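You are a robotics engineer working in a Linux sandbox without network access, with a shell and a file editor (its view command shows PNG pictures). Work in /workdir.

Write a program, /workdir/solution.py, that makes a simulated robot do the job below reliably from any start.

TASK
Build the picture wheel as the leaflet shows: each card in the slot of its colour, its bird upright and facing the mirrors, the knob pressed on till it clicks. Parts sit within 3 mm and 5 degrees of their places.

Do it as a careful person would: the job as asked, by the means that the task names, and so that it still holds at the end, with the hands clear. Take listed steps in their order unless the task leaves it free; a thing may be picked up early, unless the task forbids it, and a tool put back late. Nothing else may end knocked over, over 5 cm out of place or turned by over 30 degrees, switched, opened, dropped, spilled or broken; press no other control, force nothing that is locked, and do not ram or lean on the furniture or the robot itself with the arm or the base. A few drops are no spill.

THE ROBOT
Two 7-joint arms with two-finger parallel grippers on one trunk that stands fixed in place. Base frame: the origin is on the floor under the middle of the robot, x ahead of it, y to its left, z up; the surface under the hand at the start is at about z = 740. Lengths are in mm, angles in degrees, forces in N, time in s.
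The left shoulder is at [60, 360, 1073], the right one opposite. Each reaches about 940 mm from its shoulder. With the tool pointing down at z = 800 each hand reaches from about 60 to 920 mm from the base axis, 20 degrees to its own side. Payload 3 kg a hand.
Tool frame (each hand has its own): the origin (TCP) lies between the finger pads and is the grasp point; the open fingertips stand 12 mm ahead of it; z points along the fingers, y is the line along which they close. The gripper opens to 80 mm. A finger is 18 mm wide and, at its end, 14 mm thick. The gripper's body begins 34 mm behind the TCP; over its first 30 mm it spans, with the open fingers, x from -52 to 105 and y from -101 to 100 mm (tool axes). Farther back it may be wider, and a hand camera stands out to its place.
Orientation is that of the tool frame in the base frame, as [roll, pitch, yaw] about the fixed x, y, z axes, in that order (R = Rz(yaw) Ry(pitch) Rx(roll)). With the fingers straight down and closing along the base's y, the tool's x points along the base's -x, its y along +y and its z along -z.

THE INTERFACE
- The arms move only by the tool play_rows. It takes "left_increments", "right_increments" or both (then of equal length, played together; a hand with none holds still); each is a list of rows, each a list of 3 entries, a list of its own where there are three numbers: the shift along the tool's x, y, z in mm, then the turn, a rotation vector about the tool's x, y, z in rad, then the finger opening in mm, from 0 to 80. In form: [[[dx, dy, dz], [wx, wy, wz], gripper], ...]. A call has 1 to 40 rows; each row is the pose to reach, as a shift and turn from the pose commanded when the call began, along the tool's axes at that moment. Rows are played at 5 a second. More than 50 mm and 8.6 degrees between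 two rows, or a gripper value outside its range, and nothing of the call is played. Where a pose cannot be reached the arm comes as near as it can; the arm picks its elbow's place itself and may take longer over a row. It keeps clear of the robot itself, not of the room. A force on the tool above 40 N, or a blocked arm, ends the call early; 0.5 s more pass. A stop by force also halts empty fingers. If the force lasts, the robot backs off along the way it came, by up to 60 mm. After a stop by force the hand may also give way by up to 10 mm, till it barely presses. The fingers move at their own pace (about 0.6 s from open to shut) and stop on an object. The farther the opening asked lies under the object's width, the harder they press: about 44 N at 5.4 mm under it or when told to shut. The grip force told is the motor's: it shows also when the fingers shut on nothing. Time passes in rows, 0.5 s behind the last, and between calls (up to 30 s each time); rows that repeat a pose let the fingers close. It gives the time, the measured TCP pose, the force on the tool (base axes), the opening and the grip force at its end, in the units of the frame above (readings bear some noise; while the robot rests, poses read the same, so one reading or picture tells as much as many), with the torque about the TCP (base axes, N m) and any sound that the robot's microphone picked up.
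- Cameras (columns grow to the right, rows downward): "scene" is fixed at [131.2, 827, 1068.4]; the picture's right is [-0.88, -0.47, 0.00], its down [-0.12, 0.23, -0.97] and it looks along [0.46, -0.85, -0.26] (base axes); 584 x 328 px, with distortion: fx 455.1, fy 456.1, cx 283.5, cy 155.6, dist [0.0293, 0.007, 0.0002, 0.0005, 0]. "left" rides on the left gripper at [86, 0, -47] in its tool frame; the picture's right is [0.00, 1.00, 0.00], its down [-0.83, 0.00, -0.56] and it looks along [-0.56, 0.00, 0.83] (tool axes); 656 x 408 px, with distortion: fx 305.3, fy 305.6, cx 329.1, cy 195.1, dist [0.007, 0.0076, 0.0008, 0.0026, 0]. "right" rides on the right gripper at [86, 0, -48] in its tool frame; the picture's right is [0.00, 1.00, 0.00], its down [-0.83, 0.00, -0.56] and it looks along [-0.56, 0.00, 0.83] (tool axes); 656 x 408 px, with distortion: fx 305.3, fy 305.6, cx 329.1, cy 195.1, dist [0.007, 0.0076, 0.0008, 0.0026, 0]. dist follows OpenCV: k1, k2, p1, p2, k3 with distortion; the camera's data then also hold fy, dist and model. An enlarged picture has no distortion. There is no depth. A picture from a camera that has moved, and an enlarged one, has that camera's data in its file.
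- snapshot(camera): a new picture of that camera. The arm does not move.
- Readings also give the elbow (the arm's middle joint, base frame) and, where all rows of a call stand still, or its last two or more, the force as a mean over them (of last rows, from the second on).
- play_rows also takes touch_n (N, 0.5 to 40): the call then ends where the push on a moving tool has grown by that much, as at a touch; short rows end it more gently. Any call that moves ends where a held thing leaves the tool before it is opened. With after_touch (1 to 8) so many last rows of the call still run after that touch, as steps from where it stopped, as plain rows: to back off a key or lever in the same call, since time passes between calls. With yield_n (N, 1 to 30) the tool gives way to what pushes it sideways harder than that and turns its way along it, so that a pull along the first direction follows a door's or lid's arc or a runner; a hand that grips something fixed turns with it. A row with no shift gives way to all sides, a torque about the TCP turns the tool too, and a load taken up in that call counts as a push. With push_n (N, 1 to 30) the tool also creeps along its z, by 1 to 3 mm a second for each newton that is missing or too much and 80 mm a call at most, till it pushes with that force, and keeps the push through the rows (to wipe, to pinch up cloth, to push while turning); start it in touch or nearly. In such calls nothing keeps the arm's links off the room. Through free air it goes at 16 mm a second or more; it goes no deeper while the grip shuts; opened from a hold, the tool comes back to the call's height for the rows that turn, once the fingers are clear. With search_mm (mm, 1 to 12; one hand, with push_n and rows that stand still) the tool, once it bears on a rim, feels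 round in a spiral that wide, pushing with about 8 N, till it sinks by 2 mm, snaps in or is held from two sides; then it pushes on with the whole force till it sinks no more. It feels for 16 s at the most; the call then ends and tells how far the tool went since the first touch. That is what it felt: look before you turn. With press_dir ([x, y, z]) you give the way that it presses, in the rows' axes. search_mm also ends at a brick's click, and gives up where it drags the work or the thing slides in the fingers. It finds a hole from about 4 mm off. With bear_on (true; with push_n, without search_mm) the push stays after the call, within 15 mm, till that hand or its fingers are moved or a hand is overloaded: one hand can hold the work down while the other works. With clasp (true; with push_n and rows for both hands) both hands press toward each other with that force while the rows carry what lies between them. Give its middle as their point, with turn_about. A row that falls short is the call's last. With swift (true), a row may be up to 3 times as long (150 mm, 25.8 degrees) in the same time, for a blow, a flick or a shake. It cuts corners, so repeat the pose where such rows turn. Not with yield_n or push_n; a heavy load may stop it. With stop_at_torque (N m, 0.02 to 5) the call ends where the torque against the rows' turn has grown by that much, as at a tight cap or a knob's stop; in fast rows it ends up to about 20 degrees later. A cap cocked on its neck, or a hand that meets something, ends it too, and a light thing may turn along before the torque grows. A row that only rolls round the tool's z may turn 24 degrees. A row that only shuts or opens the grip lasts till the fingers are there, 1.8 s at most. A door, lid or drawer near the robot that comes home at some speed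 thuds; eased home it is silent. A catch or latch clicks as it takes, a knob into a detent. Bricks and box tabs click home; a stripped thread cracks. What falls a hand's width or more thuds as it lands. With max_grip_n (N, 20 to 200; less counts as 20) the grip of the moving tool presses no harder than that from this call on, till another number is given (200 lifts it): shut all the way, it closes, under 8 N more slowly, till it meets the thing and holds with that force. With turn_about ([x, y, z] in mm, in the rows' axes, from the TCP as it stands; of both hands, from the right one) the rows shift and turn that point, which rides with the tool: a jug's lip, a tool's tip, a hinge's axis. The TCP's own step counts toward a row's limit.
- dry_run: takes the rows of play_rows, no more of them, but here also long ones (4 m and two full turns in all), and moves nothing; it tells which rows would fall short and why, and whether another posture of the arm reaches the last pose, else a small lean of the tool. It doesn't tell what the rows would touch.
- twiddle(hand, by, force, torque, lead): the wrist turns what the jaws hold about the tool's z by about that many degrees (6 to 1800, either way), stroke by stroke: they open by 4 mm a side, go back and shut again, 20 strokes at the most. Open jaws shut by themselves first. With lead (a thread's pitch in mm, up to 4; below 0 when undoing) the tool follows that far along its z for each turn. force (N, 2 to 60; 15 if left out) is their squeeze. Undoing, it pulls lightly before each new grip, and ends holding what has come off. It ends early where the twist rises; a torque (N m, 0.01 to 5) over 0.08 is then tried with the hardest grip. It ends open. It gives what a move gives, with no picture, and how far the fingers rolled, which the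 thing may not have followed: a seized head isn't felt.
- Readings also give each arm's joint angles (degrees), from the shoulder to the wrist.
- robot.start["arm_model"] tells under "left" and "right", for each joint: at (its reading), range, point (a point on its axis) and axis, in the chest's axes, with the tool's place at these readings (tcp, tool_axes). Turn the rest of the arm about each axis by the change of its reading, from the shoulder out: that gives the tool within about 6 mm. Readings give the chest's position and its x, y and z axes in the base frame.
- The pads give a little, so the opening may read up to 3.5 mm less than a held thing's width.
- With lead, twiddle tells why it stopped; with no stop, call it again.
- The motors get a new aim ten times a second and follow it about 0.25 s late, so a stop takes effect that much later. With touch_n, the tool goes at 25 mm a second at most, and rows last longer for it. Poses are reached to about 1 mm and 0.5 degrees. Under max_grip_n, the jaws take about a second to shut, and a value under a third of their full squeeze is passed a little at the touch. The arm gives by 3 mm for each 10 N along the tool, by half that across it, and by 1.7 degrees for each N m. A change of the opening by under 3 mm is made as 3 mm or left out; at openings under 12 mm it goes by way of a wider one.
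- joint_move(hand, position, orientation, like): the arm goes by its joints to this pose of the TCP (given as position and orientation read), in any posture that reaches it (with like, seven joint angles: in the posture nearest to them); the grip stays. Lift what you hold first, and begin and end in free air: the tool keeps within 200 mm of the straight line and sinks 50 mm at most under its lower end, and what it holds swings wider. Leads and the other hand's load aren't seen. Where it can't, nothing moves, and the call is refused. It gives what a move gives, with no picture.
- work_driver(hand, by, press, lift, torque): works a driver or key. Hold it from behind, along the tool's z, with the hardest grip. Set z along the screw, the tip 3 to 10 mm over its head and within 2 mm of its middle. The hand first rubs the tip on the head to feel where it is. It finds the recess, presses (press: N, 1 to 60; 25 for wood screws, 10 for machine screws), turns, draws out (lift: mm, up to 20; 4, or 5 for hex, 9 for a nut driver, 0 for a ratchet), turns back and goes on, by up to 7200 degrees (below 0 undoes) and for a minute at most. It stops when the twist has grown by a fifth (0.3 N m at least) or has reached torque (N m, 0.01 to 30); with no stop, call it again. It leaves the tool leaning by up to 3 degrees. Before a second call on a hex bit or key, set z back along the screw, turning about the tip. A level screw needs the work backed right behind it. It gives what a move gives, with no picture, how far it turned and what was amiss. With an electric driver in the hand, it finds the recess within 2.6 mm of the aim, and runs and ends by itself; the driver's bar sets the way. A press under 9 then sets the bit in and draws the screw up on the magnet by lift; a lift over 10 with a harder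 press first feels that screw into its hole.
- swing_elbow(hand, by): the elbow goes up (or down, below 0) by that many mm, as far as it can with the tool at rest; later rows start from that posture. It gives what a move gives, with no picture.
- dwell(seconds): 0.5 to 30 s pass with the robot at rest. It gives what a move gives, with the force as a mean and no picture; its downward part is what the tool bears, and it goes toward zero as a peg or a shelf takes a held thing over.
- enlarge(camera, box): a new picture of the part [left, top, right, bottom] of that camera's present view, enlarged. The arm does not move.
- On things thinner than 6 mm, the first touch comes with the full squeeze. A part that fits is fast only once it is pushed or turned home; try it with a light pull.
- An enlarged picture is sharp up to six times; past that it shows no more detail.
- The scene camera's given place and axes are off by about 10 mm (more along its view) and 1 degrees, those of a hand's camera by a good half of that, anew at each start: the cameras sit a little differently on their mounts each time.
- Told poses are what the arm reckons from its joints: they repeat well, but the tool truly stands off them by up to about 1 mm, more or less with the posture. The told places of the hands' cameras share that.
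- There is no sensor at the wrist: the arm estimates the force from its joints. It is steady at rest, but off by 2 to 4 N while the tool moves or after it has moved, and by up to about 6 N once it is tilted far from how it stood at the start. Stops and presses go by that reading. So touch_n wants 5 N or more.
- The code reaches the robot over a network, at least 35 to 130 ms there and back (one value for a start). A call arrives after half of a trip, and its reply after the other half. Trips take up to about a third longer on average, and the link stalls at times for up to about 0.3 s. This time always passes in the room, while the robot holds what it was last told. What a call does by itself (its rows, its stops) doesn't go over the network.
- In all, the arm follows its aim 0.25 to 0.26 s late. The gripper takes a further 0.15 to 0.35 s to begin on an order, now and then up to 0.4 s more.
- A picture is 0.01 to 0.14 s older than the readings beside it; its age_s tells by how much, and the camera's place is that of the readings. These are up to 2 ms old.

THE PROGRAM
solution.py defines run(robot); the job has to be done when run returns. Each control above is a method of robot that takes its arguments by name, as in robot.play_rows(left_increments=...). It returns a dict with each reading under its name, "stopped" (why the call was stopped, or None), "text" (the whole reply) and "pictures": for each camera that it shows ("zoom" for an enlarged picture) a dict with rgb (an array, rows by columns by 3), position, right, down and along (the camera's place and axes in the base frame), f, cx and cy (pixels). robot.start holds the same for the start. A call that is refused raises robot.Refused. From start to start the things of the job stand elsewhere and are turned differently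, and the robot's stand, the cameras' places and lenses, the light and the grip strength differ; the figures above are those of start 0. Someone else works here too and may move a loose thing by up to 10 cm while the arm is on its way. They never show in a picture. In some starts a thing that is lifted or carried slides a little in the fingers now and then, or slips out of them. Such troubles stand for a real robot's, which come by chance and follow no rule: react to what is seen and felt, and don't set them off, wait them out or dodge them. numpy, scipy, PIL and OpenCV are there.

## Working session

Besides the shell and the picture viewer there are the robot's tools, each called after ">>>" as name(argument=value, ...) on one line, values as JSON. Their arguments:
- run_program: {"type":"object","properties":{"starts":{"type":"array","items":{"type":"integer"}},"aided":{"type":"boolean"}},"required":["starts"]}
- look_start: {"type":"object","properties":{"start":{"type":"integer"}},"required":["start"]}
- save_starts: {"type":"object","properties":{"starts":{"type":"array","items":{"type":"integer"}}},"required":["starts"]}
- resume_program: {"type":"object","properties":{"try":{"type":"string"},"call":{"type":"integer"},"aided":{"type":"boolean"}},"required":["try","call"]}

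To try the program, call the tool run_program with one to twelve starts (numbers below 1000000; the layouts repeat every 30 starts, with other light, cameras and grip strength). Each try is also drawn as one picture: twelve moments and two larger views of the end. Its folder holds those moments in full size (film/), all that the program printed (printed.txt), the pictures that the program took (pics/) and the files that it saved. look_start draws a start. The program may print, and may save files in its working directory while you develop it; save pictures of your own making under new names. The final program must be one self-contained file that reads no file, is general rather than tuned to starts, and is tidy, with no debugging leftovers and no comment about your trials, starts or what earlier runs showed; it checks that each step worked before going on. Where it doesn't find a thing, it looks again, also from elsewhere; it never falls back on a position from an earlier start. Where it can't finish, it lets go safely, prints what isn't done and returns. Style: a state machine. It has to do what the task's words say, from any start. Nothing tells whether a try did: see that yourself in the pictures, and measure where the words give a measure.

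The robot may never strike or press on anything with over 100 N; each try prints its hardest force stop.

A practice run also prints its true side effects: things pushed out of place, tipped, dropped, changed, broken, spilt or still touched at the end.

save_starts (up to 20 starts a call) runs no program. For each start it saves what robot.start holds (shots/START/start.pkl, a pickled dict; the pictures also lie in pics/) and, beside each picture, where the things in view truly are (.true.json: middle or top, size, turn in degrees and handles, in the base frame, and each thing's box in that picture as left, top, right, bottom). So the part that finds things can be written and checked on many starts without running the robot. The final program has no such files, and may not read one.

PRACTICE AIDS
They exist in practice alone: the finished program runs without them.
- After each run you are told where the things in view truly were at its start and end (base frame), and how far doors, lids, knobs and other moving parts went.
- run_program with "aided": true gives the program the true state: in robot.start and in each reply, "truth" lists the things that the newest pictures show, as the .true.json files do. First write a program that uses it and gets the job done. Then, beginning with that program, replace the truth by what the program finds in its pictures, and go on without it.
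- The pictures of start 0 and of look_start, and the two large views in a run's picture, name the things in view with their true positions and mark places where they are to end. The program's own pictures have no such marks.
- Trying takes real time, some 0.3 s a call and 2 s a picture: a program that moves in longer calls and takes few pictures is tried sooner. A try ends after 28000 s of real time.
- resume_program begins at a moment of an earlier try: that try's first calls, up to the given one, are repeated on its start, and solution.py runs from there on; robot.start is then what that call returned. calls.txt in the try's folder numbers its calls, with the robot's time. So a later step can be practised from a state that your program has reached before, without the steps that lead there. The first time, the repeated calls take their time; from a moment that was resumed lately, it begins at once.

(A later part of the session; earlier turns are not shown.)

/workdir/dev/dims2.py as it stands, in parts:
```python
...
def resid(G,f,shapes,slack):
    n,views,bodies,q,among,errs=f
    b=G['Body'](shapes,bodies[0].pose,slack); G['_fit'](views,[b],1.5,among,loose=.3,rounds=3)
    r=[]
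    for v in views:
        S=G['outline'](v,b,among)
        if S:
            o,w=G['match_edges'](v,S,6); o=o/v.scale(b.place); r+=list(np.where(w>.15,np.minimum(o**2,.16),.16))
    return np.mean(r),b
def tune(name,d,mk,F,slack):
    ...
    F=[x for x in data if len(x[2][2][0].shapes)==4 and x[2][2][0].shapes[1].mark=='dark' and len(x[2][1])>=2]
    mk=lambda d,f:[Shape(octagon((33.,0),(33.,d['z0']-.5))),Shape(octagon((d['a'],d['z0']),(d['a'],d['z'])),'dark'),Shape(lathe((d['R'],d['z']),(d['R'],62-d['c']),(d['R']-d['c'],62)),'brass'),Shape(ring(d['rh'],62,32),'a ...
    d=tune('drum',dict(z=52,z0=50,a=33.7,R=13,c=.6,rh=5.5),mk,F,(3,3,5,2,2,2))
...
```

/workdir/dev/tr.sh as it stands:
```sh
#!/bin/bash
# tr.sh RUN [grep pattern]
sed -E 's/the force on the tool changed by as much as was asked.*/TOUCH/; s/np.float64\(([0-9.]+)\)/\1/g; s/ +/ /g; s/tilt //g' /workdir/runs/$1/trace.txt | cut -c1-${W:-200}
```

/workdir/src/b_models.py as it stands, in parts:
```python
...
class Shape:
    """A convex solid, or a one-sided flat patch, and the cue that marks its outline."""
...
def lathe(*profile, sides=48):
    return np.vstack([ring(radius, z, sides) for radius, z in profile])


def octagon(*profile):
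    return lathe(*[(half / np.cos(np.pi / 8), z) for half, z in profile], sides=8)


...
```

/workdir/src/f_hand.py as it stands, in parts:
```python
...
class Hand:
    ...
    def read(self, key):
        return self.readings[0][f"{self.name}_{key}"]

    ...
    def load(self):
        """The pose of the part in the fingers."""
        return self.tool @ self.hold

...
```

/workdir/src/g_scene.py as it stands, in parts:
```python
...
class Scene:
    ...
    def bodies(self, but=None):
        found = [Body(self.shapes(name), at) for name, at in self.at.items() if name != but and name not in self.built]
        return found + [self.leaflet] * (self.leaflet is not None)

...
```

View /workdir/tmp/a.png

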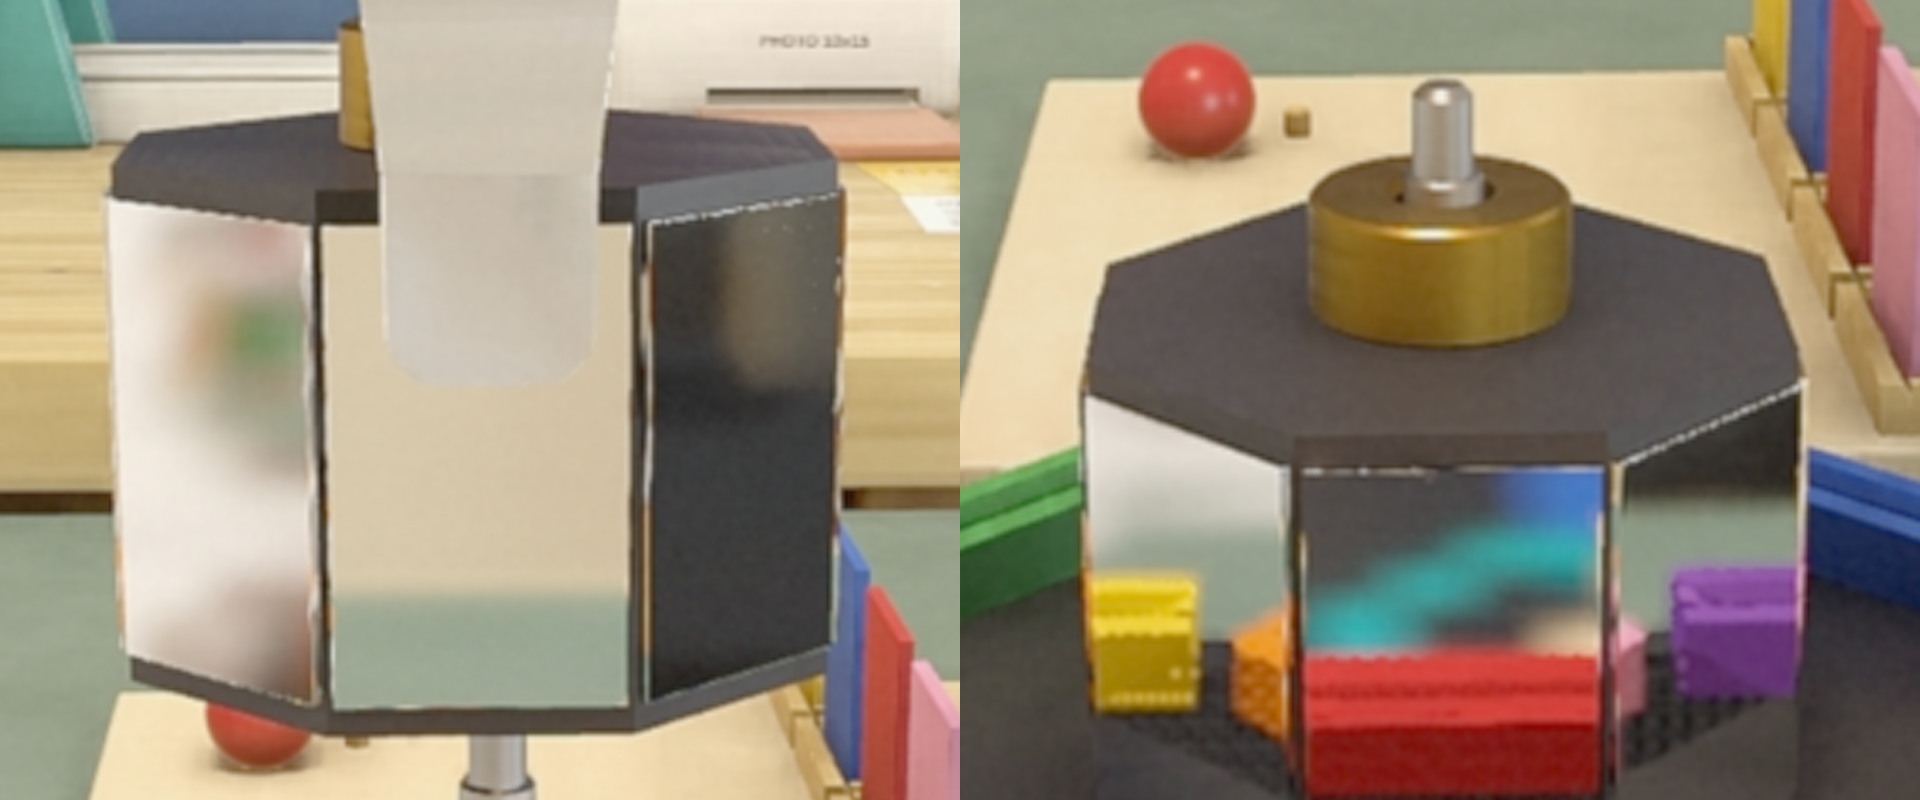

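```bash
cd /workdir; dev/tr.sh 010_start0 | sed -n '148,168p;186,216p'; cat > dev/truth.py <<'E'
import sys,pickle
L=pickle.load(open(f'/workdir/runs/{sys.argv[1]}/rec.pkl','rb')); last={}
lo,hi=(int(a) for a in sys.argv[3:5]) if len(sys.argv)>3 else (0,9999)
for i,(m,kw,r) in enumerate(L):
    if isinstance(r,dict):
        for t in r.get('truth') or []:
            if sys.argv[2] in t['name']:
                k=(t['centre'],t.get('yaw'),t.get('tilt'))
                if k!=last.get(t['name']) and lo<=i<=hi: print(i,t['name'],*k)
                last[t['name']]=k
E
python dev/truth.py 010_start0 teal;  python dev/truth.py 010_start0 blue
```

```text
 measure teal True [ 491.7 -270.5 746.9] ERR [-0.1 0.8 -1.1] 1/0 dyaw -0.8 q 0.92
[grasp teal] #300 t=433
 grasp at [ 492.1 -270. 797.9] yaw -265 lean 1
 lower left 0.2 F [-0.3, 0.1, 1.1]
[inspect_card teal] #306 t=444
 load moved 2.1 hold [ 1.2 0.3 49.3] ERR [-1.2 1.7 1.4] 1/1 dyaw 0.3 | foot ERR [-1.8 1. 0.9] 0/0 q [0.96]
[aim teal] #309 t=447
 load moved 0.9 hold [ 1.3 0.3 49.8] ERR [-0.4 0.5 1.3] 0/0 dyaw 0.4 | foot ERR [-2.3 0.4 1.6] 0/0 q [0.53, 0.84]
[insert teal] #311 t=453
 lower left -0.1 F [-1.1, 0.3, 2.0]
[check teal] #318 t=461
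 at seat teal q 0.88 off [ 0.3 -0.2 -0.8] 0.6 yaw -1.0 ERR [-1.1 0.9 0. ] 1/1 dyaw -0.5
[locate blue] #321 t=463
 measure blue True [ 556.1 -209.3 746.7] ERR [ 0.3 2. -1.3] 1/0 dyaw -0.8 q 0.90
[grasp blue] #325 t=471
 grasp at [ 556.4 -208.8 797.7] yaw -265 lean 1
 lower left 0.4 F [-0.9, 0.5, -0.7]
 #332 right [554.7, -207.7, 823.2] F [0.2, 0.7, -0.5] w 0.0 stopped in row 4 (right hand): the held thing left the tool; the commanded pose is now the measured one
 TROUBLE the blue slipped out of the fingers #332 q [0.98]
[recover blue] #332 t=482
[locate blue] #334 t=484
[inspect_card purple] #369 t=534
 load moved 2.6 hold [ 1.5 0.3 48.9] ERR [-0.7 1.6 1.1] 0/0 dyaw 0.4 | foot ERR [-1.9 1.1 1.4] 0/0 q [0.86]
[aim purple] #372 t=537
 load moved 0.6 hold [ 1.4 0.3 48.8] ERR [-1.2 0.8 1.4] 0/0 dyaw 0.4 | foot ERR [-2.1 1.7 1.7] 0/0 q [0.69, 0.89]
[insert purple] #374 t=540
 lower left 0.3 F [-1.6, 0.1, 1.2]
[check purple] #379 t=546
 at seat purple q 0.79 off [ 0.1 -0.5 -0.8] 0.4 yaw -0.3 ERR [-1.5 1.5 -0.5] 0/0 dyaw 0.3
[locate pink] #382 t=549
 measure pink True [ 544. -102. 745.7] ERR [ 0.4 1.5 -2.3] 1/0 dyaw -1.0 q 0.84
[grasp pink] #386 t=554
 grasp at [ 544.8 -101.1 796.7] yaw -265 lean 1
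 lower left -0.2 F [-0.2, 1.2, -0.3]
[inspect_card pink] #393 t=564
 load moved 4.6 hold [ 3.3 0.1 47.8] ERR [-1.5 0.7 2.3] 1/1 dyaw 1.0 | foot ERR [-1.9 0.8 1.1] 0/0 q [0.83]
[aim pink] #396 t=567
 load moved 1.1 hold [ 3.7 0.1 47.7] ERR [-1.6 0.2 2.4] 0/0 dyaw 1.0 | foot ERR [-1.6 2. 1.4] 0/0 q [0.51, 0.9]
[insert pink] #398 t=569
 #401 right [591.3, 24.8, 841.5] F [-0.4, 0.3, 2.4] w 2.5 stopped in row 4 (right hand): TOUCH
 #402 right [591.0, 24.0, 841.3] F [-0.8, -0.4, 2.9] w 2.5 stopped in row 3 (right hand): TOUCH
 lower left 6.9 F [-0.8, -0.4, 2.9]
 TROUBLE the pink did not go in #403 q [0.51, 0.9]
[recover pink] #403 t=575
[inspect_card pink] #404 t=576
 load moved 0.3 hold [ 3.4 0.2 47.8] ERR [-1.9 0.5 1.9] 0/0 dyaw 0.9 | foot ERR [-1.6 2. 1.4] 0/0 q [0.84]
[aim pink] #407 t=578
 load moved 0.6 hold [ 3.8 0.2 47.7] ERR [-1.2 0.5 3.1] 0/0 dyaw 0.9 | foot ERR [-1.8 2. 2. ] 0/0 q [0.58, 0.92]
[insert pink] #409 t=580
 #412 right [591.4, 25.1, 841.5] F [-2.0, 0.7, 2.8] w 2.5 stopped in row 4 (right hand): TOUCH
 lower left -0.3 F [0.8, -3.2, 3.0]
[check pink] #415 t=588
0 teal bird card [492.0, -271.0, 774.0] -84.0 0
306 teal bird card [491.0, -271.0, 798.0] -84.0 0
307 teal bird card [517.0, 125.0, 901.0] -135.0 1
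310 teal bird card [517.0, 127.0, 826.0] 11.0 0
311 teal bird card [516.0, 127.0, 826.0] 11.0 0
312 teal bird card [517.0, 126.0, 825.0] 11.0 0
313 teal bird card [518.0, 127.0, 825.0] 11.0 0
314 teal bird card [517.0, 126.0, 824.0] 11.0 0
315 teal bird card [517.0, 127.0, 824.0] 11.0 0
316 teal bird card [517.0, 127.0, 812.0] 11.0 1
317 teal bird card [517.0, 126.0, 812.0] 11.0 1
353 teal bird card [517.0, 127.0, 812.0] 11.0 0
354 teal bird card [517.0, 126.0, 812.0] 11.0 0
355 teal bird card [517.0, 127.0, 812.0] 11.0 0
401 teal bird card [516.0, 126.0, 813.0] 12.0 2
402 teal bird card [517.0, 126.0, 814.0] 12.0 2
403 teal bird card [516.0, 127.0, 812.0] 12.0 0
412 teal bird card [516.0, 126.0, 813.0] 12.0 1
413 teal bird card [518.0, 124.0, 813.0] 12.0 6
414 teal bird card [517.0, 125.0, 812.0] 12.0 6
431 teal bird card [517.0, 124.0, 812.0] 12.0 6
432 teal bird card [582.0, 13.0, 812.0] -132.0 6
433 teal bird card [578.0, 8.0, 812.0] -137.0 6
0 blue bird card [556.0, -211.0, 774.0] -84.0 0
331 blue bird card [556.0, -211.0, 774.0] -85.0 0
332 blue bird card [556.0, -210.0, 774.0] -85.0 1
333 blue bird card [556.0, -210.0, 774.0] -85.0 0
345 blue bird card [555.0, -210.0, 774.0] -85.0 0
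346 blue bird card [555.0, -210.0, 799.0] -85.0 0
347 blue bird card [569.0, 115.0, 901.0] -135.0 0
350 blue bird card [570.0, 116.0, 827.0] -34.0 0
352 blue bird card [570.0, 117.0, 824.0] -34.0 0
353 blue bird card [570.0, 116.0, 812.0] -34.0 0
354 blue bird card [570.0, 117.0, 812.0] -34.0 0
355 blue bird card [569.0, 117.0, 812.0] -34.0 0
377 blue bird card [570.0, 117.0, 812.0] -34.0 0
378 blue bird card [569.0, 116.0, 812.0] -34.0 0
379 blue bird card [569.0, 117.0, 812.0] -34.0 0
401 blue bird card [569.0, 117.0, 812.0] -33.0 2
402 blue bird card [570.0, 117.0, 812.0] -33.0 2
403 blue bird card [569.0, 117.0, 812.0] -33.0 0
412 blue bird card [569.0, 117.0, 812.0] -33.0 1
413 blue bird card [570.0, 117.0, 812.0] -34.0 1
414 blue bird card [569.0, 117.0, 812.0] -34.0 0
431 blue bird card [569.0, 117.0, 812.0] -33.0 0
432 blue bird card [536.0, -12.0, 812.0] -177.0 0
433 blue bird card [529.0, -12.0, 812.0] 177.0 0
```

```bash
cd /workdir; python dev/truth.py 010_start18 yellow 200 240; dev/tr.sh 010_start18 | grep -B4 -A6 'yellow is not where'
cat > solution.py <<'E'
def run(robot):
    def show(tag, r):
        print(tag, r['clock'], r['left_position'], r['left_wrist_force'], r['left_grip_width'], r['stopped'], [l for l in r['text'].split('\n') if not l.startswith(('left_', 'right_', 'chest', 'clock')) and 'joints allow' not in l], [(t['name'][:8], t['centre'], t['tilt']) for t in r.get('truth') or [] if t['name'] in ('slotted platter', 'walnut wheel foot')])
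    show('start', robot.start)
    still = [[0, 0, 0], [0, 0, 0], 0]
    show('search', robot.play_rows(left_increments=[still] * 2, push_n=9, search_mm=3))
    r = robot.snapshot(camera='right'); print([(t['name'][:8], t['centre'], t['tilt']) for t in r.get('truth') or [] if t['name'] in ('slotted platter', 'walnut wheel foot')])
    show('open', robot.play_rows(left_increments=[[[0, 0, 0], [0, 0, 0], 44]] * 2))
    show('up', robot.play_rows(left_increments=[[[0, 0, -20 * k], [0, 0, 0], 44] for k in (1, 2, 3)]))
    print(robot.dry_run(left_increments=[[[0, 0, -20], [0, 0, 0], 44], [[900, 0, -20], [0, 0, 0], 44]]))
E
```

```text
229 yellow bird card [581.0, -348.0, 774.0] -89.0 0
230 yellow bird card [581.0, -348.0, 799.0] -89.0 0
231 yellow bird card [721.0, 18.0, 899.0] -135.0 1
232 yellow bird card [721.0, 18.0, 900.0] -135.0 1
234 yellow bird card [724.0, 19.0, 828.0] -90.0 0
235 yellow bird card [724.0, 20.0, 828.0] -91.0 0
236 yellow bird card [723.0, 20.0, 824.0] -91.0 0
238 yellow bird card [723.0, 19.0, 825.0] -91.0 0
239 yellow bird card [723.0, 20.0, 824.0] -91.0 1
240 yellow bird card [723.0, 20.0, 812.0] -91.0 0
[locate yellow] #214 t=289
 measure yellow True [ 581.5 -348.1 746.4] ERR [ 0.9 0.2 -1.6] 1/0 dyaw -0.9 q 0.90
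[grasp yellow] #218 t=296
 grasp at [ 582.2 -347.4 797.4] yaw -269 lean 1
 TROUBLE the yellow is not where it was #220 q [0.81]
[recover yellow] #220 t=298
[locate yellow] #220 t=298
 measure yellow True [ 581.7 -348.2 746.5] ERR [ 1.1 0.2 -1.5] 1/0 dyaw -1.1 q 0.90
[grasp yellow] #224 t=305
 grasp at [ 582.4 -347.4 797.4] yaw -269 lean 1
 lower left 0.2 F [-1.4, 0.5, -2.1]
```

>>> resume_program(try="010_start2", call=75, aided=true)

```text
start 2: the program ran to its end; ended at 128 s after 5 calls; force stops 0; side effects: none; picture: runs/011_start2/film.png
truly, at the start (base frame, mm): walnut wheel foot middle [454.0, 73.0, 799.0], turned 107.0 degrees; brass bearing middle [451.0, 318.0, 753.0], turned -44.0 degrees; slotted platter middle [615.0, 326.0, 762.0], turned -47.0 degrees; mirror drum middle [694.0, -70.0, 775.0], turned -140.0 degrees; red bird card middle [567.0, -186.0, 774.0], turned -91.0 degrees; orange bird card middle [496.0, -239.0, 774.0], turned -91.0 degrees; yellow bird card middle [565.0, -294.0, 774.0], turned -91.0 degrees; green bird card middle [497.0, -131.0, 774.0], turned -91.0 degrees; teal bird card middle [495.0, -293.0, 774.0], turned -91.0 degrees; blue bird card middle [566.0, -240.0, 774.0], turned -91.0 degrees; purple bird card middle [497.0, -185.0, 774.0], turned -91.0 degrees; pink bird card middle [567.0, -132.0, 774.0], turned -91.0 degrees; ball knob middle [717.0, -301.0, 759.0], turned -5.0 degrees; bird card board middle [591.0, -213.0, 748.0], turned -91.0 degrees; platter board middle [580.0, 327.0, 750.0], turned -92.0 degrees
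truly, at the end (base frame, mm): walnut wheel foot middle [454.0, 73.0, 799.0], turned 107.0 degrees; brass bearing middle [454.0, 73.0, 775.0], turned 57.0 degrees; slotted platter middle [454.0, 73.0, 794.0], turned 0.0 degrees; mirror drum middle [694.0, -70.0, 775.0], turned -140.0 degrees; red bird card middle [567.0, -186.0, 774.0], turned -91.0 degrees; orange bird card middle [496.0, -239.0, 774.0], turned -91.0 degrees; yellow bird card middle [565.0, -294.0, 774.0], turned -91.0 degrees; green bird card middle [497.0, -131.0, 774.0], turned -91.0 degrees; teal bird card middle [495.0, -293.0, 774.0], turned -91.0 degrees; blue bird card middle [566.0, -240.0, 774.0], turned -91.0 degrees; purple bird card middle [497.0, -185.0, 774.0], turned -91.0 degrees; pink bird card middle [567.0, -132.0, 774.0], turned -91.0 degrees; ball knob middle [717.0, -301.0, 759.0], turned -5.0 degrees; bird card board middle [591.0, -213.0, 748.0], turned -91.0 degrees; platter board middle [580.0, 327.0, 750.0], turned -92.0 degrees; picture wheel leaflet middle [893.0, 18.0, 873.0], turned -86.0 degrees
rt': 'row 2 (row 2: joint 2, 4 at its end (1 is at the shoulder); short by 667.0 mm and 0.0 degrees; another posture of the arm reaches the last pose)', 'truth': [{'name': 'walnut wheel foot', 'centre': [454.0, 73.0, 799.0], 'size': [120.0, 120.0, 119.0], 'yaw': 107.0, 'tilt': 0, 'foot_top_z': [740.0, 859.0]}, {'name': 'brass bearing', 'centre': [454.0, 73.0, 775.0], 'size': [28.0, 28.0, 10.0], 'yaw': 57.0, 'tilt': 0, 'foot_top_z': [770.0, 780.0]}, {'name': 'slotted platter', 'centre': [454.0, 73.0, 794.0], 'size': [170.0, 170.0, 28.0], 'yaw': 0.0, 'tilt': 0, 'foot_top_z': [780.0, 808.0]}, {'name': 'mirror drum', 'centre': [694.0, -70.0, 775.0], 'size': [68.0, 68.0, 62.0], 'yaw':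 -140.0, 'tilt': 7, 'foot_top_z': [738.0, 812.0]}, {'name': 'red bird card', 'centre': [567.0, -186.0, 774.0], 'size': [40.0, 3.0, 52.0], 'yaw': -91.0, 'tilt': 0, 'foot_top_z': [748.0, 800.0]}, {'name': 'orange bird card', 'centre': [496.0, -239.0, 774.0], 'size': [40.0, 3.0, 52.0], 'yaw': -91.0, 'tilt': 0, 'foot_top_z': [748.0, 800.0]}, {'name': 'yellow bird card', 'centre': [565.0, -294.0, 774.0], 'size': [40.0, 3.0, 52.0], 'yaw': -91.0, 'tilt': 0, 'foot_top_z': [748.0, 800.0]}, {'name': 'green bird card', 'centre': [497.0, -131.0, 774.0], 'size': [40.0, 3.0, 52.0], 'yaw': -91.0, 'tilt': 0, 'foot_top_z': [748.0, 800.0]}, {'name': 'teal bird card', 'centre': [495.0, -293.0, 774.0], 'size': [40.0, 3.0, 52.0], 'yaw': -91.0, 'tilt': 0, 'foot_top_z': [748.0, 800.0]}, {'name': 'blue bird card', 'centre': [566.0, -240.0, 774.0], 'size': [40.0, 3.0, 52.0], 'yaw': -91.0, 'tilt': 0, 'foot_top_z': [748.0, 800.0]}, {'name': 'purple bird card', 'centre': [497.0, -185.0, 774.0], 'size': [40.0, 3.0, 52.0], 'yaw': -91.0, 'tilt': 0, 'foot_top_z': [748.0, 800.0]}, {'name': 'pink bird card', 'centre': [567.0, -132.0, 774.0], 'size': [40.0, 3.0, 52.0], 'yaw': -91.0, 'tilt': 0, 'foot_top_z': [748.0, 800.0]}, {'name': 'ball knob', 'centre': [717.0, -301.0, 759.0], 'size': [24.0, 24.0, 23.0], 'yaw': -5.0, 'tilt': 0, 'foot_top_z': [748.0, 771.0]}, {'name': 'bird card board', 'centre': [591.0, -213.0, 748.0], 'size': [220.0, 260.0, 17.0], 'yaw': -91.0, 'tilt': 0, 'foot_top_z': [740.0, 757.0]}, {'name': 'platter board', 'centre': [580.0, 327.0, 750.0], 'size': [200.0, 260.0, 20.0], 'yaw': -92.0, 'tilt': 0, 'foot_top_z': [740.0, 760.0]}, {'name': 'picture wheel leaflet', 'centre': [893.0, 18.0, 873.0], 'size': [420.0, 193.0, 265.0], 'yaw': -86.0, 'tilt': 0, 'foot_top_z': [740.0, 1005.0]}], 'pictures':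 {}}
```

```bash
cd /workdir; head -5 runs/011_start2/printed.txt | cut -c1-700; tail -1 runs/011_start2/printed.txt | cut -c1-420
```

```text
start 119.6 [452.8, 72.3, 873.1] [-0.5, 0.8, 1.8] 30.0 stopped in row 2 (left hand): the force on the tool changed by as much as was asked; the commanded pose now lies on the row's line, as far along as the tool got ["stopped in row 2 (left hand): the force on the tool changed by as much as was asked; the commanded pose now lies on the row's line, as far along as the tool got"] [('walnut w', [454.0, 73.0, 799.0], 0), ('slotted ', [454.0, 72.0, 863.0], 0)]
search 124.8 [452.9, 73.4, 824.0] [-0.5, -0.3, 3.2] 30.0 stopped in row 2 (left hand): it sank and bears again, or is held from two sides; the commanded pose is now the measured one ['the left tool went since the first touch: [-0.2, 1.2, -48.9]', 'stopped in row 2 (left hand): it sank and bears again, or is held from two sides; the commanded pose is now the measured one'] [('walnut w', [454.0, 73.0, 799.0], 0), ('slotted ', [454.0, 73.0, 814.0], 0)]
[('walnut w', [454.0, 73.0, 799.0], 0), ('slotted ', [454.0, 73.0, 814.0], 0)]
open 126.3 [452.9, 73.4, 824.0] [-0.4, -0.8, 2.6] 44.0 None [] [('walnut w', [454.0, 73.0, 799.0], 0), ('slotted ', [454.0, 73.0, 794.0], 0)]
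up 127.5 [452.3, 73.8, 883.9] [0.0, -0.5, 0.1] 44.0 None [] [('walnut w', [454.0, 73.0, 799.0], 0), ('slotted ', [454.0, 73.0, 794.0], 0)]
{'stopped': None, 'text': 'left hand would fall short: row 2 (row 2: joint 2, 4 at its end (1 is at the shoulder); short by 667.0 mm and 0.0 degrees; another posture of the arm reaches the last pose)', 'left hand would fall short': 'row 2 (row 2: joint 2, 4 at its end (1 is at the shoulder); short by 667.0 mm and 0.0 degrees; another posture of the arm reaches the last pose)', 'truth': [{'name': 'walnut wheel foot', 
```

```bash
cd /workdir; python - <<'E'
s=open('dev/dims2.py').read()
a=s.index("    mk=lambda d,f:[Shape(octagon((33.,0)"); b=s.index("    ims=[]")
s=s[:a]+'''    mk=lambda d,f:[Shape(octagon((32.8,2.5),(32.8,d['z0']-.5))),Shape(octagon((d['a0'],d['z0']),(d['a'],d['z'])),'dark'),Shape(lathe((d['R'],d['z']),(d['R'],62-d['c']),(d['R']-d['c'],62)),'brass'),Shape(octagon((d['a'],d['b']),(d['a'],2.3)),'dark')]
    d=tune('drum',dict(z=50,z0=47.4,a=33.1,a0=33.6,R=13,c=.7,b=0),mk,F,(3,3,5,2,2,2))
'''+s[b:]
s=s.replace("b=G['Body'](shapes,bodies[0].pose,slack); G['_fit'](views,[b],1.5,among,loose=.3,rounds=3)","b=G['Body'](shapes,bodies[0].pose,slack); G['_fit'](views,[b],3,among,loose=.5,rounds=5)")
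open('dev/dims2.py','w').write(s)
E
timeout 550 python dev/dims2.py drum
```

```text
drum 14 0.08892173428958397
0.6 0.0818 {'z': 51.2, 'z0': 46.8, 'a': 33.1, 'a0': 33.6, 'R': 13, 'c': 0.7, 'b': 0.6}
0.3 0.0746 {'z': 50.9, 'z0': 46.8, 'a': 33.4, 'a0': 34.2, 'R': 13, 'c': 0.7, 'b': 0.3}
0.15 0.0712 {'z': 50.75, 'z0': 46.8, 'a': 33.4, 'a0': 34.2, 'R': 12.85, 'c': 0.7, 'b': 0.3}
010_start0 84 [ 621.5 -137.4  751.1] 0.68
010_start0 95 [532.2  60.1 865.9] 0.76
010_start0 104 [531.6  61.8 868.3] 0.72
010_start0 115 [530.9  62.4 867.9] 0.74
010_start0 119 [531.   62.5 868.7] 0.74
010_start0 123 [531.1  62.5 868.6] 0.73
010_start0 127 [530.8  62.4 868.2] 0.74
010_start0 134 [530.8  60.7 787. ] 0.59
010_start2 119 [693.4 -72.6 744.2] 0.69
010_start2 129 [455.9  76.2 865.6] 0.71
010_start2 136 [454.3  75.7 785.3] 0.7
010_start18 144 [ 730.2 -207.3  749.4] 0.71
010_start18 154 [656.3  21.4 864.5] 0.75
010_start18 164 [654.2  22.3 786.3] 0.66
```

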